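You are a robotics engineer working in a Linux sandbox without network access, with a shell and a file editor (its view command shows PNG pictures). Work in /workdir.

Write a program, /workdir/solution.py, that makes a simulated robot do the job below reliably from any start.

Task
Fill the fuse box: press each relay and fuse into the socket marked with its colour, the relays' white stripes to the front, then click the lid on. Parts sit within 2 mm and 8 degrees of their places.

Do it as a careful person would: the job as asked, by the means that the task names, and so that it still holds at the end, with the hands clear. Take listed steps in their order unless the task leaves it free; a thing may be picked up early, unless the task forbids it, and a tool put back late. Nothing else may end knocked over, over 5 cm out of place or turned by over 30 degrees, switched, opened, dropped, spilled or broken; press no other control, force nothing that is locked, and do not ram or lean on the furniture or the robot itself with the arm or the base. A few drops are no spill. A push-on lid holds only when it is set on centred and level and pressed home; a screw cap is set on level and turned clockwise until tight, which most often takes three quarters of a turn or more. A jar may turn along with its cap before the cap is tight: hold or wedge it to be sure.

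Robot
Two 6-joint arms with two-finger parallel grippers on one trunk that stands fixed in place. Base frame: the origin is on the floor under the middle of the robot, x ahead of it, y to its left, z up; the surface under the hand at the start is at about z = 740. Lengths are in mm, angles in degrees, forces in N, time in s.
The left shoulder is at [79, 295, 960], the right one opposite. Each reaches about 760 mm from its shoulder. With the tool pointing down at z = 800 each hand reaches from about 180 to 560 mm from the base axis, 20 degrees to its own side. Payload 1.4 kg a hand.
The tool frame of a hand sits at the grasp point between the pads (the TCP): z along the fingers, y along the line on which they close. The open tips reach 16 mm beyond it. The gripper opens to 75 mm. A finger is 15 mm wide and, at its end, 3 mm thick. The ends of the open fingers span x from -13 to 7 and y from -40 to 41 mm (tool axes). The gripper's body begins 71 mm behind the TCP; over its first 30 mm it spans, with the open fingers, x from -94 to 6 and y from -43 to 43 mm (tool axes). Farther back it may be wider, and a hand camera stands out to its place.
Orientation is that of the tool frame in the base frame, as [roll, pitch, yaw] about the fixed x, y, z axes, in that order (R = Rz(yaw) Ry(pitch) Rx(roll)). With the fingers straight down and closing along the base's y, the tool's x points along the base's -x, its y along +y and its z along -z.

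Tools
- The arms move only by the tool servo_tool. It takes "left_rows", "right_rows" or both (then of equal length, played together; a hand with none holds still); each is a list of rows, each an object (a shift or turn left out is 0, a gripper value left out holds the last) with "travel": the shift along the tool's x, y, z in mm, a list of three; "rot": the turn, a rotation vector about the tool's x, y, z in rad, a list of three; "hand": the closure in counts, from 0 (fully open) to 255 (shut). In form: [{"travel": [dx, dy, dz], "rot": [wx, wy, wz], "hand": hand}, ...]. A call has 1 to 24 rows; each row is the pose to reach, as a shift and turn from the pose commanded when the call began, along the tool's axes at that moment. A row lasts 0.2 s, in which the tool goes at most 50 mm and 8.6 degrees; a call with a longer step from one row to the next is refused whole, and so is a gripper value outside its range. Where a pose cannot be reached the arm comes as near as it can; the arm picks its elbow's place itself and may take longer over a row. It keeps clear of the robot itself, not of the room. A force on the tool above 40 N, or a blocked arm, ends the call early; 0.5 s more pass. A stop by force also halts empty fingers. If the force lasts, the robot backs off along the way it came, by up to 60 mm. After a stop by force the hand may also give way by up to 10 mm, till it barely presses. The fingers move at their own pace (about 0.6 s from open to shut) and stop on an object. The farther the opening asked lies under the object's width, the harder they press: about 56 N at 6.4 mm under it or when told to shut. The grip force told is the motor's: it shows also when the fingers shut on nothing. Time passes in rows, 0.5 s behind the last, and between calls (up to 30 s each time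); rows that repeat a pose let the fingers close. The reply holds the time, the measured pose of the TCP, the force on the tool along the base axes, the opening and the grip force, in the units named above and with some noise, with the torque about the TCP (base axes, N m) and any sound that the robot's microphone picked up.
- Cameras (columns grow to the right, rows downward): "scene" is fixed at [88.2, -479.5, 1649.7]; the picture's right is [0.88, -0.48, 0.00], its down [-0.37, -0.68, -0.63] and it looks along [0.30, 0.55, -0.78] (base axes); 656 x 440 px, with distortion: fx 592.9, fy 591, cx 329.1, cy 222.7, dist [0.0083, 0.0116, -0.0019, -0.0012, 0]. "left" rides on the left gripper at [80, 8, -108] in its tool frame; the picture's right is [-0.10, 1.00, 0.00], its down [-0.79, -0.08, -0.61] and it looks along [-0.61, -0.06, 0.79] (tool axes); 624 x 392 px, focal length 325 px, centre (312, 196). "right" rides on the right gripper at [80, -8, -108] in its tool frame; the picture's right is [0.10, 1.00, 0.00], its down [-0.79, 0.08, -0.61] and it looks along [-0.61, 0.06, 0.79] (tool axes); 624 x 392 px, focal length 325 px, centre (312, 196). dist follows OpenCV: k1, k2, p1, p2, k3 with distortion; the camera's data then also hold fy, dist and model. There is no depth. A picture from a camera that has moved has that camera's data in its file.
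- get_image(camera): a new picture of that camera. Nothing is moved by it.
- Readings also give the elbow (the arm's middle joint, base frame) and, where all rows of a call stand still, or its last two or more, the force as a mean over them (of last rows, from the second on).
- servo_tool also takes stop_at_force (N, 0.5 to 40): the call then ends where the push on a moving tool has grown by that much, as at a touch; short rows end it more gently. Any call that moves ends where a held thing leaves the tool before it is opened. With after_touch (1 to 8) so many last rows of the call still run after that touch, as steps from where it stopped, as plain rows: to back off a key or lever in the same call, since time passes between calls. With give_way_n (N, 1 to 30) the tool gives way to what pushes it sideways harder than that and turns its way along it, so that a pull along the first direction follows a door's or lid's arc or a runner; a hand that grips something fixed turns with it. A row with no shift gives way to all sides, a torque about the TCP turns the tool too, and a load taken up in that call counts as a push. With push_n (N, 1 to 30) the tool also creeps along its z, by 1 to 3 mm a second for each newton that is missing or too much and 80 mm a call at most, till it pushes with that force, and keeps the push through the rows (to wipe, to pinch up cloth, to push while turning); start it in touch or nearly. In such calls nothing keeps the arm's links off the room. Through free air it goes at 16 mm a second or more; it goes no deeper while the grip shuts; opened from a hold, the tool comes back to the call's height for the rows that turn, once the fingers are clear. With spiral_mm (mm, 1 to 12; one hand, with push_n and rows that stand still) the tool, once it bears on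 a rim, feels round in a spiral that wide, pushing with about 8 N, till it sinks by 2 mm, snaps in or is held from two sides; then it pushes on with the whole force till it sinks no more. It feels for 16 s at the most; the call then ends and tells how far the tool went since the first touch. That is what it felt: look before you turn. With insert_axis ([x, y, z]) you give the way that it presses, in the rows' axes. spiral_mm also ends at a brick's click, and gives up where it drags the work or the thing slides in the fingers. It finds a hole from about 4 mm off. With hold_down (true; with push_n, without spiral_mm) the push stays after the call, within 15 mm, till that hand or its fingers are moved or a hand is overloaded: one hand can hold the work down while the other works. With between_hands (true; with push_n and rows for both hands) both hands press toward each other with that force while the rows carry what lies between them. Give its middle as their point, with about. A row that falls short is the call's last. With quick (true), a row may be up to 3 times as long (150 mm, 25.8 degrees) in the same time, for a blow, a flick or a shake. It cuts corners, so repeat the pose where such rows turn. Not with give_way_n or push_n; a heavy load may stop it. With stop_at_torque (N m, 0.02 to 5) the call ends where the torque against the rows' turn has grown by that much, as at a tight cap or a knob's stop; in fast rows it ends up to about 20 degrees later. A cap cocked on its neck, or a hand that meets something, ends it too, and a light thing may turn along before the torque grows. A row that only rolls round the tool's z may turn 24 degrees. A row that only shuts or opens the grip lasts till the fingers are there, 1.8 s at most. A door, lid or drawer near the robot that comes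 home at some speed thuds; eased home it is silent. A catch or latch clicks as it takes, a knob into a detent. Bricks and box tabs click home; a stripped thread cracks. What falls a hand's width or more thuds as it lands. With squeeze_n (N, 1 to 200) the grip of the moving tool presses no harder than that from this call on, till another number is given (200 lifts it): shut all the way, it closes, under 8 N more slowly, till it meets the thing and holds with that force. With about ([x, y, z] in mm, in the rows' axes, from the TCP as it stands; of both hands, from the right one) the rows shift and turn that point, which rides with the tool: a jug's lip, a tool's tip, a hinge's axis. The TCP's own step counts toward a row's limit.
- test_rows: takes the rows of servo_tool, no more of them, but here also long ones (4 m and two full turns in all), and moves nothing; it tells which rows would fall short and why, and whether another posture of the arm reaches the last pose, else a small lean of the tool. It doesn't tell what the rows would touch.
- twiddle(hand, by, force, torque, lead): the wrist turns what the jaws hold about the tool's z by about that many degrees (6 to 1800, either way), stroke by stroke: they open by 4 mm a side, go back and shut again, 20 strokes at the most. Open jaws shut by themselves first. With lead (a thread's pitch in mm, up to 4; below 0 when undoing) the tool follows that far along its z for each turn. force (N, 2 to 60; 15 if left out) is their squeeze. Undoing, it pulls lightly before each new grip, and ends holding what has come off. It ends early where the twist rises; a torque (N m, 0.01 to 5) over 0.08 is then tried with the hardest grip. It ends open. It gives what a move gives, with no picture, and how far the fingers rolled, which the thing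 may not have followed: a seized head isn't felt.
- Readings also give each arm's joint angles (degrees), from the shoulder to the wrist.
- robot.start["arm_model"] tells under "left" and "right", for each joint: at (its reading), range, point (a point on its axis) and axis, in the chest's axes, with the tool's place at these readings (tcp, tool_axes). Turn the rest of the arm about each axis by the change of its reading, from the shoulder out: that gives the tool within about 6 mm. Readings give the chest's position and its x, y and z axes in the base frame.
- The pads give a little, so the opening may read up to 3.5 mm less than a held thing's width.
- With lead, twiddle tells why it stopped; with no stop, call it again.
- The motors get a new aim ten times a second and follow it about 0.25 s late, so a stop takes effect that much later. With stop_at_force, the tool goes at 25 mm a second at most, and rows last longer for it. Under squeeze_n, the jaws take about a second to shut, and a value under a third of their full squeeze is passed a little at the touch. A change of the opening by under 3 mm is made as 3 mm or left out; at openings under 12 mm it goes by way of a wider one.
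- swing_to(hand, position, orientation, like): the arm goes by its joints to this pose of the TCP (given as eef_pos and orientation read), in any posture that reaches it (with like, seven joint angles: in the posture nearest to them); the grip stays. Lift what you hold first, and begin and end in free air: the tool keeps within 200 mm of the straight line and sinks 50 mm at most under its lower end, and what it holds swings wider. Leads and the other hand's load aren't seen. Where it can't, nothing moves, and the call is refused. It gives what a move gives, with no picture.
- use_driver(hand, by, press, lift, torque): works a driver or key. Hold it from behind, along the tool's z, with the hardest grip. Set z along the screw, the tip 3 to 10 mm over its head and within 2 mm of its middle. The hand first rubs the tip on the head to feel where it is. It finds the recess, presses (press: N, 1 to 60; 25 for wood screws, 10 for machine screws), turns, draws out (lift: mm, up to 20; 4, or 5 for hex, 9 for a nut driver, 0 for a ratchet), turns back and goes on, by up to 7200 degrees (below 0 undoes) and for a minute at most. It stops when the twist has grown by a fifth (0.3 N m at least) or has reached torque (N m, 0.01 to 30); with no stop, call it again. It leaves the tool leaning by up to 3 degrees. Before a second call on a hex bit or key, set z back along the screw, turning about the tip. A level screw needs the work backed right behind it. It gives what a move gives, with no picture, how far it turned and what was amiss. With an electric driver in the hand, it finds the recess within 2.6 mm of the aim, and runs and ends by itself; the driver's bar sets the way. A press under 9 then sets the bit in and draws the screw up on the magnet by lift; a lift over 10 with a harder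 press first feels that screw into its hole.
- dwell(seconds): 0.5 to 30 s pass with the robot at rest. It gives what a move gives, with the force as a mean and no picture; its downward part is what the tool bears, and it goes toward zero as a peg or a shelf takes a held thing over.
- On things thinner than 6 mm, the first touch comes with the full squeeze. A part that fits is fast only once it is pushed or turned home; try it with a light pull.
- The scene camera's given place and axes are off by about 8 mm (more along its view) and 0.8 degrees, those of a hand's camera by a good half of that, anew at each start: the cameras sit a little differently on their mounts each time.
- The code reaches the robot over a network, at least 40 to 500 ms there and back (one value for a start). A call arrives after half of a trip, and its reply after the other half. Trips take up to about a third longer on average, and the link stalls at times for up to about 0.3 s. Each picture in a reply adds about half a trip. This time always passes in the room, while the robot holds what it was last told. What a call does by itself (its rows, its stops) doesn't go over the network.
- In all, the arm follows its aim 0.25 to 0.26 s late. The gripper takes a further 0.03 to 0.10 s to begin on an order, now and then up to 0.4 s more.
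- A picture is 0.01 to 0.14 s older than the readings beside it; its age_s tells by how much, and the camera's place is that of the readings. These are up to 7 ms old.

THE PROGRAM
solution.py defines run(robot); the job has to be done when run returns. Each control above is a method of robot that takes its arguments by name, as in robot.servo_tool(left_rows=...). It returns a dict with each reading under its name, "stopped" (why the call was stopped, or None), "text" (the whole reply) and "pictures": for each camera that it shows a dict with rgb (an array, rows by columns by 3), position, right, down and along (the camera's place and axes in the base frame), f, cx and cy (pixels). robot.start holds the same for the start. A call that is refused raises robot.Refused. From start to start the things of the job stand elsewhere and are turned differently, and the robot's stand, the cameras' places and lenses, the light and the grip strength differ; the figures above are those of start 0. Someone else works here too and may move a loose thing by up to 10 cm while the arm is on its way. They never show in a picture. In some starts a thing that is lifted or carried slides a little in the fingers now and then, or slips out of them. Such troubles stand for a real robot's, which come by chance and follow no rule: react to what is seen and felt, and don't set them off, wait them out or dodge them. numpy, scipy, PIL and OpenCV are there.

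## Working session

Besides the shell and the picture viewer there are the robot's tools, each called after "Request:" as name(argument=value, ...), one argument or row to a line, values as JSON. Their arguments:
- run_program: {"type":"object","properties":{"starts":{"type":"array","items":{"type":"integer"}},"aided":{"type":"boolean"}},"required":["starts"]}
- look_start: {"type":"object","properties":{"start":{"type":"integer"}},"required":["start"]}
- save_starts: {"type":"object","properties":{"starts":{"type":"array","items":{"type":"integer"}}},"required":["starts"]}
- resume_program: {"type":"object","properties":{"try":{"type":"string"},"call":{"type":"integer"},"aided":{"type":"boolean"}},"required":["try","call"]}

Start 0 reads:
time_s: 0.0
left_eef_pos: [323.2, 229.9, 968.0]
left_orientation: [179.9, 0.5, 179.8]
left_ft_force: [0.7, -0.7, 0.0]
left_wrist_torque: [0.06, -0.01, -0.01]
left_finger_gap: 75.0
left_grip_force: 0.1
left_joint angles: [13.0, 9.0, 0.0, 97.5, 73.1, 90.2, 12.8]
left_elbow: [120.0, 286.2, 1221.0]
right_eef_pos: [280.5, -434.8, 967.8]
right_orientation: [-179.7, -0.3, 179.7]
right_ft_force: [0.1, -0.2, -0.5]
right_wrist_torque: [-0.02, -0.05, 0.0]
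right_finger_gap: 75.0
right_grip_force: 0.2
right_joint angles: [-26.8, 5.6, 0.0, 101.5, 73.0, 90.4, -26.5]
right_elbow: [101.0, -321.1, 1223.0]
chest position: [-0.1, -0.0, 960.0]
chest axes: [[1.0, -0.0002, 0.0], [0.0002, 1.0, 0.0], [0.0, 0.0, 1.0]]
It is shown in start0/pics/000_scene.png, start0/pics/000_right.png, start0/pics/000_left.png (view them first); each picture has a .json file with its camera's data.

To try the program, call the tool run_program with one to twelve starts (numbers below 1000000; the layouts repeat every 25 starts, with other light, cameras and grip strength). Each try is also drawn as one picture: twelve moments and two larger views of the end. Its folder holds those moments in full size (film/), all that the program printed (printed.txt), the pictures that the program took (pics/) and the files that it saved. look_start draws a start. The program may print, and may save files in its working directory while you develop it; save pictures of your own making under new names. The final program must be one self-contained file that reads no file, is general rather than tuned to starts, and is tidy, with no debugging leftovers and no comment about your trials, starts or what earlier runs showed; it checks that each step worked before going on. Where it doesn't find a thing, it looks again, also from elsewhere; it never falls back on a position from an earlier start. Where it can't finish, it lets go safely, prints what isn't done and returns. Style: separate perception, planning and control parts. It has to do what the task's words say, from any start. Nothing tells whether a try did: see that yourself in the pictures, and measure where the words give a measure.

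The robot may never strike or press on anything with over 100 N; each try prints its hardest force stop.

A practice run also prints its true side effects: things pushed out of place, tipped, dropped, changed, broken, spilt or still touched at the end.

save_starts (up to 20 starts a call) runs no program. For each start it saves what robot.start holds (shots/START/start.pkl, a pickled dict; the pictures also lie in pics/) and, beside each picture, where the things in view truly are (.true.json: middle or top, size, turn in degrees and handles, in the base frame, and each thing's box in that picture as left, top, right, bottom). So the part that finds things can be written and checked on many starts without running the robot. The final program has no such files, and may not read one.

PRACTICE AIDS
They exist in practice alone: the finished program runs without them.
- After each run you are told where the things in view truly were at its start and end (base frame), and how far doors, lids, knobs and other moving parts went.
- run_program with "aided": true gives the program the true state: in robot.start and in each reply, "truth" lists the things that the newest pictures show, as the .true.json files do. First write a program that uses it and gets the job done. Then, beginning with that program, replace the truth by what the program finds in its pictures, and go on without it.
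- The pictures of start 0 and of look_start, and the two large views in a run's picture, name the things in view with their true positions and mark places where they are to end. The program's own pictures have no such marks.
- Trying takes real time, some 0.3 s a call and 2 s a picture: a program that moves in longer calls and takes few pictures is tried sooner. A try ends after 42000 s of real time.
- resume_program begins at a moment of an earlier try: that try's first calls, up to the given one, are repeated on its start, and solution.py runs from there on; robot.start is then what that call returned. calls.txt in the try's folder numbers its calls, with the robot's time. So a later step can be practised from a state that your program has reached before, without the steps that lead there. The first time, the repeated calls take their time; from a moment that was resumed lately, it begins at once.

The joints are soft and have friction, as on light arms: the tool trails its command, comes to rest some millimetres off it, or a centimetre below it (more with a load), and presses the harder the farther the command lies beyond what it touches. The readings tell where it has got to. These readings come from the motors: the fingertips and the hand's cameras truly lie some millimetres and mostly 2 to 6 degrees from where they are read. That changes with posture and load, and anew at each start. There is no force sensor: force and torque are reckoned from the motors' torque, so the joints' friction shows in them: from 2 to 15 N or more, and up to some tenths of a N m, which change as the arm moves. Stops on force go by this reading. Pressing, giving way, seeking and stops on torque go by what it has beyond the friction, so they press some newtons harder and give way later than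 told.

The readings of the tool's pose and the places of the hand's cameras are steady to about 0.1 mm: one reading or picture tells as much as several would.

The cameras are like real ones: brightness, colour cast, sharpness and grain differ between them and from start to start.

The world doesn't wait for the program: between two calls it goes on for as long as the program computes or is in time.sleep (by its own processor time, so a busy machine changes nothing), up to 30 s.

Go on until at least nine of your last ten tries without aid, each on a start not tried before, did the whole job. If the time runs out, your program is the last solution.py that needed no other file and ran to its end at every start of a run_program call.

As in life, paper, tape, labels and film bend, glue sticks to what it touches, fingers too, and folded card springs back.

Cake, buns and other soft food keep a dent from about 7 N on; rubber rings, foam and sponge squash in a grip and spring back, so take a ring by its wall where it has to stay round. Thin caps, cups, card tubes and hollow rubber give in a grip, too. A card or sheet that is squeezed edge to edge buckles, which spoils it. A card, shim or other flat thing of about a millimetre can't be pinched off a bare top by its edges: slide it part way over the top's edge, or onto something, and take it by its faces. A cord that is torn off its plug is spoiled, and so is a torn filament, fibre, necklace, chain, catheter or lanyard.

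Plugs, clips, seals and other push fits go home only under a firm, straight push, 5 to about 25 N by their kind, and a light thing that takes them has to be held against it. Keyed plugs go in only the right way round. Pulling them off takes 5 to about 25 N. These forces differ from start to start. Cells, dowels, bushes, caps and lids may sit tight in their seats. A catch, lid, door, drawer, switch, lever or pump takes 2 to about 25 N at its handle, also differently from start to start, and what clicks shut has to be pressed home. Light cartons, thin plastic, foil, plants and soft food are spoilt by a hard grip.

```bash
cd /workdir; ls -laR . | head -60; cat start0/pics/*.json; nproc; free -g; python3 -c "import cv2, numpy, scipy; print(cv2.__version__, numpy.__version__, scipy.__version__)"
```

```text
.:
total 16
drwxr-xr-x  4 agent agent 4096 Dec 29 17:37 .
drwxr-xr-x 22 root  root  4096 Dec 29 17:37 ..
drwxr-xr-x  2 agent agent 4096 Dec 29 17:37 pics
drwxr-xr-x  3 agent agent 4096 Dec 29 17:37 start0

./pics:
total 8
drwxr-xr-x 2 agent agent 4096 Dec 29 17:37 .
drwxr-xr-x 4 agent agent 4096 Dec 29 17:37 ..

./start0:
total 12
drwxr-xr-x 3 agent agent 4096 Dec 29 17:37 .
drwxr-xr-x 4 agent agent 4096 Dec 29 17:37 ..
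drwxr-xr-x 2 agent agent 4096 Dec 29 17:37 pics

./start0/pics:
total 1080
drwxr-xr-x 2 agent agent   4096 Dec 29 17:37 .
drwxr-xr-x 3 agent agent   4096 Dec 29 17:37 ..
-rw-r--r-- 1 agent agent    195 Jan  1  1970 000_left.json
-rw-r--r-- 1 agent agent 342509 Jan  1  1970 000_left.png
-rw-r--r-- 1 agent agent    196 Jan  1  1970 000_right.json
-rw-r--r-- 1 agent agent 295992 Jan  1  1970 000_right.png
-rw-r--r-- 1 agent agent    273 Jan  1  1970 000_scene.json
-rw-r--r-- 1 agent agent 438563 Jan  1  1970 000_scene.png
{"position": [242.5, 237.7, 1075.7], "right": [0.1015, 0.9948, 0.0045], "down": [0.782, -0.0826, 0.6177], "along": [0.6149, -0.0591, -0.7864], "f": 325.2, "cx": 312.0, "cy": 196.0, "age_s": 0.03}{"position": [200.8, -442.0, 1076.5], "right": [-0.0929, 0.9957, -0.0034], "down": [0.7911, 0.0759, 0.607], "along": [0.6045, 0.0537, -0.7948], "f": 325.2, "cx": 312.0, "cy": 196.0, "age_s": 0.02}{"position": [88.2, -479.5, 1649.7], "right": [0.8773, -0.48, 0.0], "down": [-0.3726, -0.6809, -0.6305], "along": [0.3027, 0.5531, -0.7762], "f": 592.9, "cx": 329.1, "cy": 222.7, "fy": 591.0, "dist": [0.0083, 0.0116, -0.0019, -0.0012, 0], "model": "radial", "age_s": 0.111}2
               total        used        free      shared  buff/cache   available
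Mem:               3           0           3           0           0           3
Swap:              0           0           0
4.12.0 2.3.5 1.16.1
```

View /workdir/start0/pics/000_scene.png

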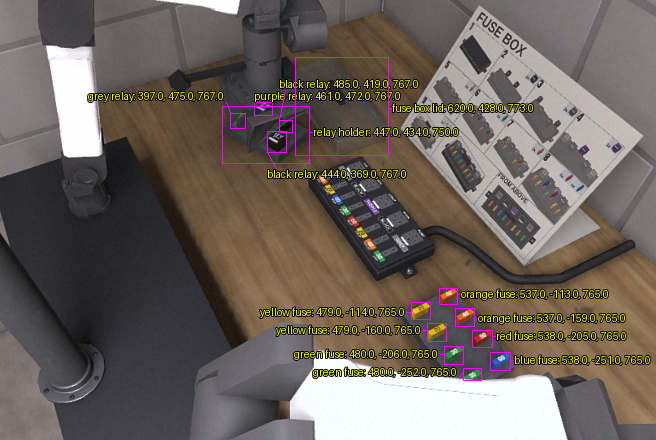

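View /workdir/start0/pics/000_right.png

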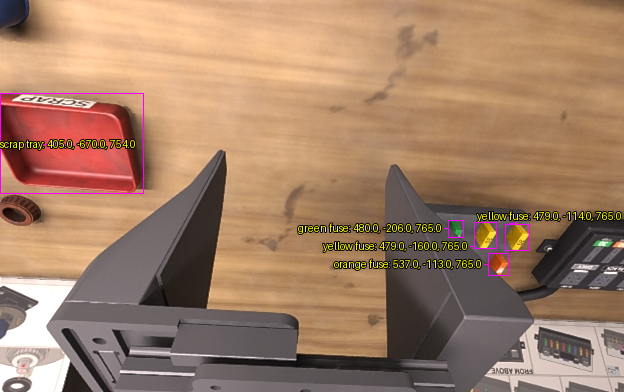

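View /workdir/start0/pics/000_left.png

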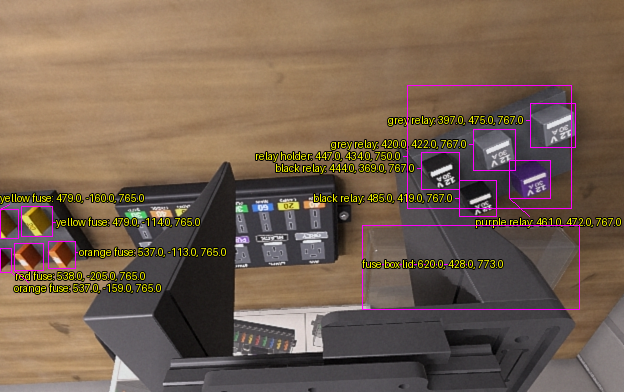

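Request:
save_starts(
  starts=[0,1,2,3,4,5,6,7,8,9,10,11,12,13,14,15,16,17,18,19],
)

```text
shots/0: start.pkl, pics/000_scene.true.json, pics/000_right.true.json, pics/000_left.true.json
shots/1: start.pkl, pics/000_scene.true.json, pics/000_right.true.json, pics/000_left.true.json
shots/2: start.pkl, pics/000_scene.true.json, pics/000_right.true.json, pics/000_left.true.json
shots/3: start.pkl, pics/000_scene.true.json, pics/000_right.true.json, pics/000_left.true.json
shots/4: start.pkl, pics/000_scene.true.json, pics/000_right.true.json, pics/000_left.true.json
shots/5: start.pkl, pics/000_scene.true.json, pics/000_right.true.json, pics/000_left.true.json
shots/6: start.pkl, pics/000_scene.true.json, pics/000_right.true.json, pics/000_left.true.json
shots/7: start.pkl, pics/000_scene.true.json, pics/000_right.true.json, pics/000_left.true.json
shots/8: start.pkl, pics/000_scene.true.json, pics/000_right.true.json, pics/000_left.true.json
shots/9: start.pkl, pics/000_scene.true.json, pics/000_right.true.json, pics/000_left.true.json
shots/10: start.pkl, pics/000_scene.true.json, pics/000_right.true.json, pics/000_left.true.json
shots/11: start.pkl, pics/000_scene.true.json, pics/000_right.true.json, pics/000_left.true.json
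shots/12: start.pkl, pics/000_scene.true.json, pics/000_right.true.json, pics/000_left.true.json
shots/13: start.pkl, pics/000_scene.true.json, pics/000_right.true.json, pics/000_left.true.json
shots/14: start.pkl, pics/000_scene.true.json, pics/000_right.true.json, pics/000_left.true.json
shots/15: start.pkl, pics/000_scene.true.json, pics/000_right.true.json, pics/000_left.true.json
shots/16: start.pkl, pics/000_scene.true.json, pics/000_right.true.json, pics/000_left.true.json
shots/17: start.pkl, pics/000_scene.true.json, pics/000_right.true.json, pics/000_left.true.json
shots/18: start.pkl, pics/000_scene.true.json, pics/000_right.true.json, pics/000_left.true.json
shots/19: start.pkl, pics/000_scene.true.json, pics/000_right.true.json, pics/000_left.true.json
```

Request:
look_start(
  start=1,
)

```text
time_s: 0.0
left_eef_pos: [315.1, 110.1, 968.4]
left_orientation: [-179.6, 0.1, 179.6]
left_ft_force: [0.0, -0.3, -0.2]
left_wrist_torque: [0.01, 0.03, 0.02]
left_finger_gap: 75.0
left_grip_force: 0.1
left_joint angles: [32.3, 17.9, 0.0, 86.4, 75.4, 89.7, 31.9]
left_elbow: [145.1, 246.2, 1210.9]
right_eef_pos: [363.8, -217.1, 968.9]
right_orientation: [179.8, -0.2, -179.7]
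right_ft_force: [0.4, 0.0, 0.0]
right_wrist_torque: [0.01, 0.01, 0.03]
right_finger_gap: 75.0
right_grip_force: 0.1
right_joint angles: [13.4, 19.0, 0.0, 84.9, 76.2, 89.7, 13.1]
right_elbow: [162.9, -276.0, 1209.9]
chest position: [0.1, 0.1, 960.1]
chest axes: [[1.0, -0.0002, 0.0], [0.0002, 1.0, 0.0], [0.0, 0.0, 1.0]]
pictures: runs/002_start1/pics/000_scene.png, runs/002_start1/pics/000_right.png, runs/002_start1/pics/000_left.png
```

Request:
save_starts(
  starts=[20,21,22,23,24],
)

```text
shots/20: start.pkl, pics/000_scene.true.json, pics/000_right.true.json, pics/000_left.true.json
shots/21: start.pkl, pics/000_scene.true.json, pics/000_right.true.json, pics/000_left.true.json
shots/22: start.pkl, pics/000_scene.true.json, pics/000_right.true.json, pics/000_left.true.json
shots/23: start.pkl, pics/000_scene.true.json, pics/000_right.true.json, pics/000_left.true.json
shots/24: start.pkl, pics/000_scene.true.json, pics/000_right.true.json, pics/000_left.true.json
```

```bash
cd /workdir; ls shots/0 shots/0/pics; cat shots/0/pics/000_scene.true.json; echo; cat shots/0/pics/000_left.true.json; python3 -c "
import pickle
d=pickle.load(open('shots/0/start.pkl','rb'))
for k,v in d.items():
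    if k=='pictures':
        for c,p in v.items(): print(c,{a:(b if a!='rgb' else b.shape) for a,b in p.items()})
    else: print(k,v)
"
```

```text
shots/0:
pics
start.pkl

shots/0/pics:
000_left.json
000_left.png
000_left.true.json
000_right.json
000_right.png
000_right.true.json
000_scene.json
000_scene.png
000_scene.true.json
{"time_s": 0.0, "things": [{"name": "grey relay", "centre": [420.0, 422.0, 767.0], "size": [28.0, 28.0, 38.0], "yaw": -66.0, "tilt": 0, "foot_top_z": [748.0, 786.0]}, {"name": "black relay", "centre": [444.0, 369.0, 767.0], "size": [28.0, 28.0, 38.0], "yaw": -66.0, "tilt": 0, "foot_top_z": [748.0, 786.0], "box": [267, 131, 286, 152]}, {"name": "purple relay", "centre": [461.0, 472.0, 767.0], "size": [28.0, 28.0, 38.0], "yaw": -66.0, "tilt": 0, "foot_top_z": [748.0, 786.0], "box": [254, 102, 272, 115]}, {"name": "black relay", "centre": [485.0, 419.0, 767.0], "size": [28.0, 28.0, 38.0], "yaw": -66.0, "tilt": 0, "foot_top_z": [748.0, 786.0], "box": [279, 120, 292, 132]}, {"name": "grey relay", "centre": [397.0, 475.0, 767.0], "size": [28.0, 28.0, 38.0], "yaw": -66.0, "tilt": 0, "foot_top_z": [748.0, 786.0], "box": [230, 113, 245, 128]}, {"name": "orange fuse", "centre": [537.0, -113.0, 765.0], "size": [9.0, 30.0, 34.0], "yaw": -89.0, "tilt": 0, "foot_top_z": [747.0, 782.0], "box": [439, 288, 457, 304]}, {"name": "yellow fuse", "centre": [479.0, -114.0, 765.0], "size": [9.0, 30.0, 34.0], "yaw": -89.0, "tilt": 0, "foot_top_z": [747.0, 782.0], "box": [411, 302, 430, 319]}, {"name": "blue fuse", "centre": [538.0, -251.0, 765.0], "size": [9.0, 30.0, 34.0], "yaw": -89.0, "tilt": 0, "foot_top_z": [747.0, 782.0], "box": [490, 352, 510, 370]}, {"name": "green fuse", "centre": [480.0, -206.0, 765.0], "size": [9.0, 30.0, 34.0], "yaw": -89.0, "tilt": 0, "foot_top_z":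 [747.0, 782.0], "box": [444, 346, 463, 364]}, {"name": "red fuse", "centre": [538.0, -205.0, 765.0], "size": [9.0, 30.0, 34.0], "yaw": -89.0, "tilt": 0, "foot_top_z": [747.0, 782.0], "box": [472, 330, 492, 347]}, {"name": "yellow fuse", "centre": [479.0, -160.0, 765.0], "size": [9.0, 30.0, 34.0], "yaw": -89.0, "tilt": 0, "foot_top_z": [747.0, 782.0], "box": [427, 323, 446, 341]}, {"name": "orange fuse", "centre": [537.0, -159.0, 765.0], "size": [9.0, 30.0, 34.0], "yaw": -89.0, "tilt": 0, "foot_top_z": [747.0, 782.0], "box": [455, 308, 474, 326]}, {"name": "green fuse", "centre": [480.0, -252.0, 765.0], "size": [9.0, 30.0, 34.0], "yaw": -89.0, "tilt": 0, "foot_top_z": [747.0, 782.0], "box": [463, 368, 481, 380]}, {"name": "fuse box lid", "centre": [620.0, 428.0, 773.0], "size": [266.0, 126.0, 66.0], "yaw": -93.0, "tilt": 0, "foot_top_z": [740.0, 806.0], "box": [295, 57, 388, 155]}, {"name": "relay holder", "centre": [447.0, 434.0, 750.0], "size": [160.0, 104.0, 20.0], "yaw": -66.0, "tilt": 0, "foot_top_z": [740.0, 760.0], "box": [222, 106, 309, 163]}, {"name": "scrap tray", "centre": [405.0, -670.0, 754.0], "size": [130.0, 100.0, 28.0], "yaw": -90.0, "tilt": 0, "foot_top_z": [740.0, 768.0]}]}
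{"time_s": 0.0, "things": [{"name": "grey relay", "centre": [420.0, 422.0, 767.0], "size": [28.0, 28.0, 38.0], "yaw": -66.0, "tilt": 0, "foot_top_z": [748.0, 786.0], "box": [473, 129, 515, 170]}, {"name": "black relay", "centre": [444.0, 369.0, 767.0], "size": [28.0, 28.0, 38.0], "yaw": -66.0, "tilt": 0, "foot_top_z": [748.0, 786.0], "box": [421, 152, 459, 189]}, {"name": "purple relay", "centre": [461.0, 472.0, 767.0], "size": [28.0, 28.0, 38.0], "yaw": -66.0, "tilt": 0, "foot_top_z": [748.0, 786.0], "box": [509, 160, 550, 198]}, {"name": "black relay", "centre": [485.0, 419.0, 767.0], "size": [28.0, 28.0, 38.0], "yaw": -66.0, "tilt": 0, "foot_top_z": [748.0, 786.0], "box": [459, 180, 496, 216]}, {"name": "grey relay", "centre": [397.0, 475.0, 767.0], "size": [28.0, 28.0, 38.0], "yaw": -66.0, "tilt": 0, "foot_top_z": [748.0, 786.0], "box": [530, 103, 575, 147]}, {"name": "orange fuse", "centre": [537.0, -113.0, 765.0], "size": [9.0, 30.0, 34.0], "yaw": -89.0, "tilt": 0, "foot_top_z": [747.0, 782.0], "box": [48, 241, 75, 268]}, {"name": "yellow fuse", "centre": [479.0, -114.0, 765.0], "size": [9.0, 30.0, 34.0], "yaw": -89.0, "tilt": 0, "foot_top_z": [747.0, 782.0], "box": [21, 206, 52, 236]}, {"name": "blue fuse", "centre": [538.0, -251.0, 765.0], "size": [9.0, 30.0, 34.0], "yaw": -89.0, "tilt": 0, "foot_top_z": [747.0, 782.0]}, {"name": "green fuse", "centre": [480.0, -206.0, 765.0], "size": [9.0, 30.0, 34.0], "yaw": -89.0, "tilt": 0, "foot_top_z": [747.0, 782.0]}, {"name": "red fuse", "centre": [538.0, -205.0, 765.0], "size": [9.0, 30.0, 34.0], "yaw": -89.0, "tilt": 0, "foot_top_z": [747.0, 782.0], "box": [0, 248, 11, 272]}, {"name": "yellow fuse", "centre": [479.0, -160.0, 765.0], "size": [9.0, 30.0, 34.0], "yaw": -89.0, "tilt": 0, "foot_top_z": [747.0, 782.0], "box":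 [0, 209, 18, 238]}, {"name": "orange fuse", "centre": [537.0, -159.0, 765.0], "size": [9.0, 30.0, 34.0], "yaw": -89.0, "tilt": 0, "foot_top_z": [747.0, 782.0], "box": [14, 243, 43, 270]}, {"name": "green fuse", "centre": [480.0, -252.0, 765.0], "size": [9.0, 30.0, 34.0], "yaw": -89.0, "tilt": 0, "foot_top_z": [747.0, 782.0]}, {"name": "fuse box lid", "centre": [620.0, 428.0, 773.0], "size": [266.0, 126.0, 66.0], "yaw": -93.0, "tilt": 0, "foot_top_z": [740.0, 806.0], "box": [362, 225, 579, 309]}, {"name": "relay holder", "centre": [447.0, 434.0, 750.0], "size": [160.0, 104.0, 20.0], "yaw": -66.0, "tilt": 0, "foot_top_z": [740.0, 760.0], "box": [407, 85, 571, 208]}, {"name": "scrap tray", "centre": [405.0, -670.0, 754.0], "size": [130.0, 100.0, 28.0], "yaw": -90.0, "tilt": 0, "foot_top_z": [740.0, 768.0]}]}stopped None
text time_s: 0.0
left_eef_pos: [323.2, 229.9, 968.0]
left_orientation: [179.9, 0.5, 179.8]
left_ft_force: [0.7, -0.7, 0.0]
left_wrist_torque: [0.06, -0.01, -0.01]
left_finger_gap: 75.0
left_grip_force: 0.1
left_joint angles: [13.0, 9.0, 0.0, 97.5, 73.1, 90.2, 12.8]
left_elbow: [120.0, 286.2, 1221.0]
right_eef_pos: [280.5, -434.8, 967.8]
right_orientation: [-179.7, -0.3, 179.7]
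right_ft_force: [0.1, -0.2, -0.5]
right_wrist_torque: [-0.02, -0.05, 0.0]
right_finger_gap: 75.0
right_grip_force: 0.2
right_joint angles: [-26.8, 5.6, 0.0, 101.5, 73.0, 90.4, -26.5]
right_elbow: [101.0, -321.1, 1223.0]
chest position: [-0.1, -0.0, 960.0]
chest axes: [[1.0, -0.0002, 0.0], [0.0002, 1.0, 0.0], [0.0, 0.0, 1.0]]
time_s 0.0
left_eef_pos [323.2, 229.9, 968.0]
left_orientation [179.9, 0.5, 179.8]
left_ft_force [0.7, -0.7, 0.0]
left_wrist_torque [0.06, -0.01, -0.01]
left_finger_gap 75.0
left_grip_force 0.1
left_joint angles [13.0, 9.0, 0.0, 97.5, 73.1, 90.2, 12.8]
left_elbow [120.0, 286.2, 1221.0]
right_eef_pos [280.5, -434.8, 967.8]
right_orientation [-179.7, -0.3, 179.7]
right_ft_force [0.1, -0.2, -0.5]
right_wrist_torque [-0.02, -0.05, 0.0]
right_finger_gap 75.0
right_grip_force 0.2
right_joint angles [-26.8, 5.6, 0.0, 101.5, 73.0, 90.4, -26.5]
right_elbow [101.0, -321.1, 1223.0]
chest position [-0.1, -0.0, 960.0]
chest axes [[1.0, -0.0002, 0.0], [0.0002, 1.0, 0.0], [0.0, 0.0, 1.0]]
scene {'position': array([  88.2, -479.5, 1649.7]), 'right': array([ 0.8773, -0.48  ,  0.    ]), 'down': array([-0.3726, -0.6809, -0.6305]), 'along': array([ 0.3027,  0.5531, -0.7762]), 'f': 592.9, 'cx': 329.1, 'cy': 222.7, 'fy': 591.0, 'dist': array([ 0.0083,  0.0116, -0.0019, -0.0012,  0.    ]), 'model': 'radial', 'age_s': 0.111, 'rgb': (440, 656, 3)}
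right {'position': array([ 200.8, -442. , 1076.5]), 'right': array([-0.0929,  0.9957, -0.0034]), 'down': array([0.7911, 0.0759, 0.607 ]), 'along': array([ 0.6045,  0.0537, -0.7948]), 'f': 325.2, 'cx': 312.0, 'cy': 196.0, 'age_s': 0.02, 'rgb': (392, 624, 3)}
left {'position': array([ 242.5,  237.7, 1075.7]), 'right': array([0.1015, 0.9948, 0.0045]), 'down': array([ 0.782 , -0.0826,  0.6177]), 'along': array([ 0.6149, -0.0591, -0.7864]), 'f': 325.2, 'cx': 312.0, 'cy': 196.0, 'age_s': 0.03, 'rgb': (392, 624, 3)}
arm_model {'left': {'at': [13.02, 9.02, 0.0, 97.47, 73.07, 90.24, 12.81], 'range': [[-148.0, 173.0], [-88.0, 118.0], [0.0, 0.0], [2.0, 175.0], [-88.0, 88.0], [2.0, 178.0], [-118.0, 118.0]], 'point': [[60.0, 300.0, -40.9], [79.5, 295.5, 0.0], [79.5, 295.5, 0.0], [119.8, 286.1, 260.7], [365.3, 229.4, 248.7], [404.3, 220.3, 175.0], [366.2, 229.3, 139.4]], 'axis': [[0.0, 0.0, -1.0], [0.2254, 0.9743, 0.0], [0.0, 0.0, 0.0], [0.2254, 0.9743, 0.0], [0.2254, 0.9743, 0.0], [0.9742, -0.2254, 0.0077], [-0.0084, -0.0023, 1.0]], 'slides': [False, False, False, False, False, False, False], 'tcp': [323.3, 229.8, 8.1], 'tool_axes': [[-1.0, 0.0037, -0.0084], [0.0037, 1.0, 0.0023], [0.0084, 0.0023, -1.0]]}, 'right': {'at': [-26.79, 5.6, 0.0, 101.53, 73.01, 90.42, -26.54], 'range': [[-148.0, 173.0], [-88.0, 118.0], [0.0, 0.0], [2.0, 175.0], [-88.0, 88.0], [2.0, 178.0], [-118.0, 118.0]], 'point': [[60.0, -300.0, -40.9], [77.9, -309.0, 0.0], [77.9, -309.0, 0.0], [100.9, -320.6, 262.7], [325.7, -434.1, 247.9], [360.7, -451.8, 173.8], [325.3, -434.2, 138.6]], 'axis': [[0.0, 0.0, 1.0], [0.4507, 0.8927, 0.0], [0.0, 0.0, 0.0], [0.4507, 0.8927, 0.0], [0.4507, 0.8927, 0.0], [-0.8927, 0.4507, 0.0026], [-0.0056, -0.0054, -1.0]], 'slides': [False, False, False, False, False, False, False], 'tcp':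 [280.5, -434.7, 7.8], 'tool_axes': [[-1.0, 0.0044, 0.0056], [0.0043, 1.0, -0.0054], [-0.0056, -0.0054, -1.0]]}}
```

```bash
cd /workdir; mkdir -p dev view; cat > dev/mont.py <<'E'
import pickle, numpy as np, cv2, sys
def load(s): return pickle.load(open(f'/workdir/shots/{s}/start.pkl','rb'))
for part,rng in enumerate([range(0,9),range(9,18),range(18,25)]):
    ims=[]
    for s in rng:
        im=load(s)['pictures']['scene']['rgb'][:,:,::-1].copy()
        im=cv2.resize(im,(656,440))
        cv2.putText(im,str(s),(5,25),0,0.9,(0,255,255),2)
        ims.append(im)
    while len(ims)<9: ims.append(np.zeros_like(ims[0]))
    cv2.imwrite(f'/workdir/view/scenes{part}.png',np.vstack([np.hstack(ims[i*3:i*3+3]) for i in range(3)]))
E
python3 dev/mont.py; python3 - <<'E'
import json,pickle
for s in range(25):
    seen={}
    for c in ['scene','left','right']:
        d=json.load(open(f'/workdir/shots/{s}/pics/000_{c}.true.json'))
        for t in d['things']:
            seen[(t['name'],tuple(t['centre']))]=t
    st=pickle.load(open(f'/workdir/shots/{s}/start.pkl','rb'))
    print('==',s, st['left_eef_pos'],st['right_eef_pos'], st['pictures']['scene']['position'], st['pictures']['scene']['rgb'].shape, st['pictures']['left']['rgb'].shape, st['pictures']['left']['f'], st['chest position'])
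    f=[t for t in seen.values() if t['name'].endswith(' fuse')]
    r=[t for t in seen.values() if t['name'].endswith(' relay')]
    import numpy as np
    print('  fuses',len(f),[t['name'][:-5] for t in f],np.mean([t['centre'] for t in f],0).round() if f else '',set(t['yaw'] for t in f),set(tuple(t['size']) for t in f))
    print('  relays',len(r),[t['name'][:-6] for t in r],np.mean([t['centre'] for t in r],0).round() if r else '',set(t['yaw'] for t in r),set(tuple(t['size']) for t in r))
    for t in seen.values():
        if t not in f and t not in r: print('   ',t['name'],t['centre'],t['size'],t['yaw'])
E
```

```text
== 0 [323.2, 229.9, 968.0] [280.5, -434.8, 967.8] [  88.2 -479.5 1649.7] (440, 656, 3) (392, 624, 3) 325.2 [-0.1, -0.0, 960.0]
  fuses 8 ['orange', 'yellow', 'blue', 'green', 'red', 'yellow', 'orange', 'green'] [ 508. -182.  765.] {-89.0} {(9.0, 30.0, 34.0)}
  relays 5 ['grey', 'black', 'purple', 'black', 'grey'] [441. 431. 767.] {-66.0} {(28.0, 28.0, 38.0)}
    fuse box lid [620.0, 428.0, 773.0] [266.0, 126.0, 66.0] -93.0
    relay holder [447.0, 434.0, 750.0] [160.0, 104.0, 20.0] -66.0
    scrap tray [405.0, -670.0, 754.0] [130.0, 100.0, 28.0] -90.0
== 1 [315.1, 110.1, 968.4] [363.8, -217.1, 968.9] [ 211.  -768.6 1085.5] (440, 656, 3) (392, 624, 3) 325.2 [0.1, 0.1, 960.1]
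  fuses 8 ['orange', 'yellow', 'blue', 'green', 'red', 'yellow', 'orange', 'green'] [ 552. -239.  765.] {-97.0} {(9.0, 30.0, 34.0)}
  relays 5 ['grey', 'black', 'purple', 'black', 'grey'] [427. 246. 767.] {-52.0} {(28.0, 28.0, 38.0)}
    fuse box lid [609.0, 353.0, 773.0] [266.0, 126.0, 66.0] -93.0
    relay holder [431.0, 250.0, 750.0] [160.0, 104.0, 20.0] -52.0
    fuse holder [553.0, -239.0, 750.0] [170.0, 106.0, 20.0] -97.0
== 2 [347.9, 189.4, 968.2] [273.1, -441.9, 966.5] [  93.1 -510.  1656.5] (440, 656, 3) (392, 624, 3) 325.2 [0.0, 0.0, 960.1]
  fuses 8 ['orange', 'yellow', 'blue', 'green', 'red', 'yellow', 'orange', 'green'] [ 422. -176.  765.] {-104.0} {(9.0, 30.0, 34.0)}
  relays 5 ['grey', 'black', 'purple', 'black', 'grey'] [370. 365. 767.] {-102.0} {(28.0, 28.0, 38.0)}
    fuse box lid [620.0, 404.0, 773.0] [266.0, 126.0, 66.0] -97.0
    relay holder [376.0, 364.0, 750.0] [160.0, 104.0, 20.0] -102.0
    fuse holder [422.0, -176.0, 750.0] [170.0, 106.0, 20.0] -104.0
== 3 [294.6, 156.5, 1028.4] [258.6, -86.5, 1008.3] [  11.2 -731.3 2235. ] (440, 656, 3) (392, 624, 3) 325.2 [-0.2, -0.1, 960.0]
  fuses 8 ['orange', 'yellow', 'blue', 'green', 'red', 'yellow', 'orange', 'green'] [ 363. -160.  765.] {-68.0} {(9.0, 30.0, 34.0)}
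  relays 5 ['grey', 'black', 'purple', 'black', 'grey'] [347. 285. 767.] {-69.0} {(28.0, 28.0, 38.0)}
    fuse box lid [561.0, 395.0, 773.0] [266.0, 126.0, 66.0] -69.0
    fuse holder [363.0, -160.0, 750.0] [170.0, 106.0, 20.0] -68.0
    relay holder [353.0, 287.0, 750.0] [160.0, 104.0, 20.0] -69.0
== 4 [318.8, 231.7, 968.5] [287.3, -418.4, 966.3] [ -49.8 -160.9 2145.1] (440, 656, 3) (392, 624, 3) 325.2 [-0.0, -0.1, 960.0]
  fuses 8 ['orange', 'yellow', 'blue', 'green', 'red', 'yellow', 'orange', 'green'] [384. -94. 762.] {-55.0, -59.0} {(9.0, 30.0, 34.0)}
  relays 5 ['grey', 'black', 'purple', 'black', 'grey'] [338. 328. 767.] {-73.0} {(28.0, 28.0, 38.0)}
    fuse box lid [590.0, 429.0, 773.0] [266.0, 126.0, 66.0] -82.0
    relay holder [344.0, 329.0, 750.0] [160.0, 104.0, 20.0] -73.0
    scrap tray [405.0, -670.0, 754.0] [130.0, 100.0, 28.0] -90.0
== 5 [255.5, 94.8, 1013.2] [283.4, -175.9, 1027.0] [ -157.5 -1169.4  1878.4] (440, 656, 3) (392, 624, 3) 325.2 [-0.2, 0.0, 960.0]
  fuses 8 ['orange', 'yellow', 'blue', 'green', 'red', 'yellow', 'orange', 'green'] [ 347. -253.  765.] {-113.0} {(9.0, 30.0, 34.0)}
  relays 5 ['grey', 'black', 'purple', 'black', 'grey'] [376. 285. 767.] {-70.0} {(28.0, 28.0, 38.0)}
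    fuse box lid [596.0, 365.0, 773.0] [266.0, 126.0, 66.0] -93.0
    fuse holder [347.0, -253.0, 750.0] [170.0, 106.0, 20.0] -113.0
    relay holder [381.0, 287.0, 750.0] [160.0, 104.0, 20.0] -70.0
== 6 [313.2, 115.7, 968.4] [289.0, -167.2, 991.5] [ 170.  -718.5 1835.3] (440, 656, 3) (392, 624, 3) 325.2 [-0.1, -0.0, 960.1]
  fuses 8 ['orange', 'yellow', 'blue', 'green', 'red', 'yellow', 'orange', 'green'] [ 344. -208.  765.] {-100.0} {(9.0, 30.0, 34.0)}
  relays 5 ['grey', 'black', 'purple', 'black', 'grey'] [377. 196. 767.] {-101.0} {(28.0, 28.0, 38.0)}
    fuse box lid [616.0, 349.0, 773.0] [266.0, 126.0, 66.0] -94.0
    relay holder [382.0, 195.0, 750.0] [160.0, 104.0, 20.0] -101.0
    fuse holder [343.0, -208.0, 750.0] [170.0, 106.0, 20.0] -100.0
== 7 [316.9, 108.6, 968.1] [243.2, -481.0, 1013.3] [ 258.8 -535.5 1712.8] (440, 656, 3) (392, 624, 3) 325.2 [-0.2, -0.1, 959.9]
  fuses 8 ['orange', 'yellow', 'blue', 'green', 'red', 'yellow', 'orange', 'green'] [ 488. -290.  765.] {-107.0} {(9.0, 30.0, 34.0)}
  relays 5 ['grey', 'black', 'purple', 'black', 'grey'] [463. 297. 767.] {-104.0} {(28.0, 28.0, 38.0)}
    fuse box lid [622.0, 333.0, 773.0] [266.0, 126.0, 66.0] -91.0
    relay holder [469.0, 295.0, 750.0] [160.0, 104.0, 20.0] -104.0
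    fuse holder [488.0, -289.0, 750.0] [170.0, 106.0, 20.0] -107.0
== 8 [271.9, 38.4, 968.5] [232.0, -495.2, 968.1] [  78.9 -472.5 1697. ] (440, 656, 3) (392, 624, 3) 325.2 [-0.0, -0.1, 960.1]
  fuses 8 ['orange', 'yellow', 'blue', 'green', 'red', 'yellow', 'orange', 'green'] [ 456. -298.  765.] {-86.0} {(9.0, 30.0, 34.0)}
  relays 5 ['grey', 'black', 'purple', 'black', 'grey'] [379. 266. 767.] {-80.0} {(28.0, 28.0, 38.0)}
    fuse box lid [578.0, 323.0, 773.0] [266.0, 126.0, 66.0] -84.0
    relay holder [384.0, 267.0, 750.0] [160.0, 104.0, 20.0] -80.0
    fuse holder [456.0, -298.0, 750.0] [170.0, 106.0, 20.0] -86.0
== 9 [267.0, 64.5, 968.3] [230.7, -495.0, 968.1] [ 119.9  397.9 2163.2] (440, 656, 3) (392, 624, 3) 325.2 [-0.2, 0.3, 960.1]
  fuses 8 ['orange', 'yellow', 'blue', 'green', 'red', 'yellow', 'orange', 'green'] [ 592. -282.  765.] {-81.0} {(9.0, 30.0, 34.0)}
  relays 5 ['grey', 'black', 'purple', 'black', 'grey'] [352. 183. 767.] {-69.0} {(28.0, 28.0, 38.0)}
    fuse box lid [578.0, 358.0, 773.0] [266.0, 126.0, 66.0] -64.0
    relay holder [357.0, 185.0, 750.0] [160.0, 104.0, 20.0] -69.0
    scrap tray [405.0, -770.0, 754.0] [130.0, 100.0, 28.0] -90.0
== 10 [314.2, 112.0, 968.3] [312.2, -117.6, 968.6] [ 315.4 -659.4 1395.6] (440, 656, 3) (392, 624, 3) 325.2 [0.0, 0.0, 960.0]
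  fuses 8 ['orange', 'yellow', 'blue', 'green', 'red', 'yellow', 'orange', 'green'] [ 346. -206.  765.] {-85.0} {(9.0, 30.0, 34.0)}
  relays 5 ['grey', 'black', 'purple', 'black', 'grey'] [340. 281. 767.] {-61.0} {(28.0, 28.0, 38.0)}
    fuse box lid [630.0, 350.0, 773.0] [266.0, 126.0, 66.0] -75.0
    fuse holder [346.0, -205.0, 750.0] [170.0, 106.0, 20.0] -85.0
    relay holder [345.0, 284.0, 750.0] [160.0, 104.0, 20.0] -61.0
== 11 [254.9, 97.5, 1015.9] [247.6, -478.1, 967.9] [ 242.4 -605.7 1643.7] (440, 656, 3) (392, 624, 3) 325.2 [-0.0, -0.0, 960.0]
  fuses 8 ['orange', 'yellow', 'blue', 'green', 'red', 'yellow', 'orange', 'green'] [ 453. -251.  765.] {-117.0} {(9.0, 30.0, 34.0)}
  relays 5 ['grey', 'black', 'purple', 'black', 'grey'] [392. 277. 767.] {-83.0} {(28.0, 28.0, 38.0)}
    fuse box lid [565.0, 335.0, 773.0] [266.0, 126.0, 66.0] -85.0
    relay holder [397.0, 278.0, 750.0] [160.0, 104.0, 20.0] -83.0
    fuse holder [453.0, -251.0, 750.0] [170.0, 106.0, 20.0] -117.0
== 12 [317.8, 103.7, 968.6] [254.8, -468.5, 966.4] [ 223.9 -174.6 1851.7] (440, 656, 3) (392, 624, 3) 325.2 [-0.1, 0.0, 959.9]
  fuses 8 ['orange', 'yellow', 'blue', 'green', 'red', 'yellow', 'orange', 'green'] [ 416. -211.  765.] {-55.0} {(9.0, 30.0, 34.0)}
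  relays 5 ['grey', 'black', 'purple', 'black', 'grey'] [405. 292. 767.] {-65.0} {(28.0, 28.0, 38.0)}
    fuse box lid [611.0, 367.0, 773.0] [266.0, 126.0, 66.0] -101.0
    relay holder [410.0, 294.0, 750.0] [160.0, 104.0, 20.0] -65.0
    fuse holder [416.0, -211.0, 750.0] [170.0, 106.0, 20.0] -55.0
== 13 [319.1, 101.4, 968.6] [249.2, -477.2, 1016.3] [ 233.4 -186.9 1847.1] (440, 656, 3) (392, 624, 3) 325.2 [-0.0, -0.2, 960.0]
  fuses 8 ['orange', 'yellow', 'blue', 'green', 'red', 'yellow', 'orange', 'green'] [ 400. -249.  765.] {-64.0} {(9.0, 30.0, 34.0)}
  relays 5 ['grey', 'black', 'purple', 'black', 'grey'] [467. 299. 767.] {-97.0} {(28.0, 28.0, 38.0)}
    fuse box lid [627.0, 311.0, 773.0] [266.0, 126.0, 66.0] -96.0
    relay holder [473.0, 298.0, 750.0] [160.0, 104.0, 20.0] -97.0
    fuse holder [400.0, -249.0, 750.0] [170.0, 106.0, 20.0] -64.0
== 14 [272.5, 29.7, 968.2] [206.0, -514.8, 968.7] [ -631.5 -1281.   1391.8] (440, 656, 3) (392, 624, 3) 325.2 [-0.1, -0.3, 959.9]
  fuses 8 ['orange', 'yellow', 'blue', 'green', 'red', 'yellow', 'orange', 'green'] [ 518. -374.  765.] {-112.0} {(9.0, 30.0, 34.0)}
  relays 3 ['black', 'black', 'grey'] [458. 165. 767.] {-70.0} {(28.0, 28.0, 38.0)}
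    fuse box lid [620.0, 220.0, 773.0] [266.0, 126.0, 66.0] -90.0
    relay holder [463.0, 177.0, 750.0] [160.0, 104.0, 20.0] -70.0
    fuse holder [518.0, -374.0, 750.0] [170.0, 106.0, 20.0] -112.0
== 15 [318.5, 105.0, 968.4] [245.8, -480.3, 1020.6] [ 125.3 -501.7 1689.2] (440, 656, 3) (392, 624, 3) 325.2 [0.2, 0.1, 959.9]
  fuses 8 ['orange', 'yellow', 'blue', 'green', 'red', 'yellow', 'orange', 'green'] [ 468. -256.  765.] {-99.0} {(9.0, 30.0, 34.0)}
  relays 5 ['grey', 'black', 'purple', 'black', 'grey'] [449. 270. 767.] {-95.0} {(28.0, 28.0, 38.0)}
    fuse box lid [610.0, 303.0, 773.0] [266.0, 126.0, 66.0] -93.0
    relay holder [454.0, 269.0, 750.0] [160.0, 104.0, 20.0] -95.0
    fuse holder [468.0, -256.0, 750.0] [170.0, 106.0, 20.0] -99.0
== 16 [259.0, 88.9, 1009.6] [248.3, -478.1, 1016.4] [  83.1 -535.7 1658.1] (440, 656, 3) (392, 624, 3) 325.2 [0.1, -0.2, 960.1]
  fuses 8 ['orange', 'yellow', 'blue', 'green', 'red', 'yellow', 'orange', 'green'] [ 595. -242.  765.] {-72.0} {(9.0, 30.0, 34.0)}
  relays 5 ['grey', 'black', 'purple', 'black', 'grey'] [409. 262. 767.] {-112.0} {(28.0, 28.0, 38.0)}
    fuse box lid [617.0, 359.0, 773.0] [266.0, 126.0, 66.0] 71.0
    relay holder [415.0, 260.0, 750.0] [160.0, 104.0, 20.0] -112.0
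    scrap tray [405.0, -770.0, 754.0] [130.0, 100.0, 28.0] -90.0
== 17 [264.6, 68.0, 968.4] [245.6, -478.7, 1013.3] [ 181.3  501.9 1680.2] (440, 656, 3) (392, 624, 3) 325.2 [0.1, 0.1, 959.9]
  fuses 8 ['orange', 'yellow', 'blue', 'green', 'red', 'yellow', 'orange', 'green'] [ 570. -266.  765.] {-68.0} {(9.0, 30.0, 34.0)}
  relays 5 ['grey', 'black', 'purple', 'black', 'grey'] [404. 290. 767.] {-97.0} {(28.0, 28.0, 38.0)}
    fuse box lid [596.0, 305.0, 773.0] [266.0, 126.0, 66.0] -89.0
    relay holder [410.0, 289.0, 750.0] [160.0, 104.0, 20.0] -97.0
    scrap tray [405.0, -770.0, 754.0] [130.0, 100.0, 28.0] -90.0
== 18 [313.3, 114.4, 999.2] [239.4, -490.1, 968.5] [ 257.6 -116.6 1876. ] (440, 656, 3) (392, 624, 3) 325.2 [0.0, 0.0, 960.1]
  fuses 8 ['orange', 'yellow', 'blue', 'green', 'red', 'yellow', 'orange', 'green'] [ 483. -300.  765.] {-127.0} {(9.0, 30.0, 34.0)}
  relays 5 ['grey', 'black', 'purple', 'black', 'grey'] [402. 268. 767.] {-54.0} {(28.0, 28.0, 38.0)}
    fuse box lid [605.0, 350.0, 773.0] [266.0, 126.0, 66.0] -90.0
    relay holder [407.0, 271.0, 750.0] [160.0, 104.0, 20.0] -54.0
    fuse holder [483.0, -301.0, 750.0] [170.0, 106.0, 20.0] -127.0
== 19 [243.6, 482.9, 1015.2] [274.2, -439.0, 966.0] [  93.  -502.6 1652.8] (440, 656, 3) (392, 624, 3) 325.2 [-0.1, -0.2, 960.0]
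  fuses 8 ['orange', 'yellow', 'blue', 'green', 'red', 'yellow', 'orange', 'green'] [ 387. -140.  765.] {-73.0} {(9.0, 30.0, 34.0)}
  relays 5 ['grey', 'black', 'purple', 'black', 'grey'] [441. 338. 767.] {-94.0} {(28.0, 28.0, 38.0)}
    fuse box lid [610.0, 395.0, 773.0] [266.0, 126.0, 66.0] -80.0
    relay holder [447.0, 337.0, 750.0] [160.0, 104.0, 20.0] -94.0
    scrap tray [405.0, -720.0, 754.0] [130.0, 100.0, 28.0] -90.0
== 20 [322.3, 91.6, 968.5] [240.0, -486.1, 968.1] [ 266.3  508.  1689.3] (440, 656, 3) (392, 624, 3) 325.2 [0.1, 0.1, 959.9]
  fuses 8 ['orange', 'yellow', 'blue', 'green', 'red', 'yellow', 'orange', 'green'] [ 568. -301.  762.] {-92.0, 29.0} {(9.0, 30.0, 34.0)}
  relays 5 ['grey', 'black', 'purple', 'black', 'grey'] [443. 267. 767.] {-62.0} {(28.0, 28.0, 38.0)}
    fuse box lid [627.0, 308.0, 773.0] [266.0, 126.0, 66.0] -91.0
    relay holder [448.0, 270.0, 750.0] [160.0, 104.0, 20.0] -62.0
    scrap tray [405.0, -770.0, 754.0] [130.0, 100.0, 28.0] -90.0
== 21 [290.6, 413.6, 966.1] [333.9, -281.1, 968.4] [ 102.8  451.1 1656.3] (440, 656, 3) (392, 624, 3) 325.2 [0.2, -0.0, 959.9]
  fuses 8 ['orange', 'yellow', 'blue', 'green', 'red', 'yellow', 'orange', 'green'] [ 407. -310.  765.] {-55.0} {(9.0, 30.0, 34.0)}
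  relays 5 ['grey', 'black', 'purple', 'black', 'grey'] [434. 215. 767.] {-73.0} {(28.0, 28.0, 38.0)}
    fuse box lid [620.0, 287.0, 773.0] [266.0, 126.0, 66.0] -91.0
    fuse holder [407.0, -310.0, 750.0] [170.0, 106.0, 20.0] -55.0
    relay holder [439.0, 217.0, 750.0] [160.0, 104.0, 20.0] -73.0
== 22 [297.8, 403.5, 967.1] [210.5, -511.8, 1016.3] [   5.5 -890.2 1128.1] (440, 656, 3) (392, 624, 3) 325.2 [-0.2, 0.0, 960.1]
  fuses 8 ['orange', 'yellow', 'blue', 'green', 'red', 'yellow', 'orange', 'green'] [ 469. -354.  765.] {-116.0} {(9.0, 30.0, 34.0)}
  relays 5 ['grey', 'black', 'purple', 'black', 'grey'] [407. 184. 767.] {-66.0} {(28.0, 28.0, 38.0)}
    fuse box lid [583.0, 283.0, 773.0] [266.0, 126.0, 66.0] -86.0
    relay holder [412.0, 186.0, 750.0] [160.0, 104.0, 20.0] -66.0
    fuse holder [469.0, -355.0, 750.0] [170.0, 106.0, 20.0] -116.0
== 23 [290.6, 412.9, 989.9] [280.3, -180.9, 1010.9] [ 198.4 -704.8 1392.1] (440, 656, 3) (392, 624, 3) 325.2 [0.1, -0.0, 960.1]
  fuses 8 ['orange', 'yellow', 'blue', 'green', 'red', 'yellow', 'orange', 'green'] [ 390. -255.  765.] {-53.0} {(9.0, 30.0, 34.0)}
  relays 5 ['grey', 'black', 'purple', 'black', 'grey'] [452. 164. 767.] {-103.0} {(28.0, 28.0, 38.0)}
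    fuse box lid [620.0, 248.0, 773.0] [266.0, 126.0, 66.0] -87.0
    fuse holder [390.0, -255.0, 750.0] [170.0, 106.0, 20.0] -53.0
    relay holder [458.0, 162.0, 750.0] [160.0, 104.0, 20.0] -103.0
== 24 [323.3, 87.9, 968.2] [248.4, -476.3, 967.8] [ 306.1 -708.3 1580.7] (440, 656, 3) (392, 624, 3) 325.2 [-0.0, 0.0, 960.0]
  fuses 8 ['orange', 'yellow', 'blue', 'green', 'red', 'yellow', 'orange', 'green'] [ 521. -253.  765.] {-63.0} {(9.0, 30.0, 34.0)}
  relays 5 ['grey', 'black', 'purple', 'black', 'grey'] [437. 287. 767.] {-67.0} {(28.0, 28.0, 38.0)}
    fuse box lid [613.0, 371.0, 773.0] [266.0, 126.0, 66.0] -85.0
    relay holder [442.0, 290.0, 750.0] [160.0, 104.0, 20.0] -67.0
    scrap tray [405.0, -770.0, 754.0] [130.0, 100.0, 28.0] -90.0
```

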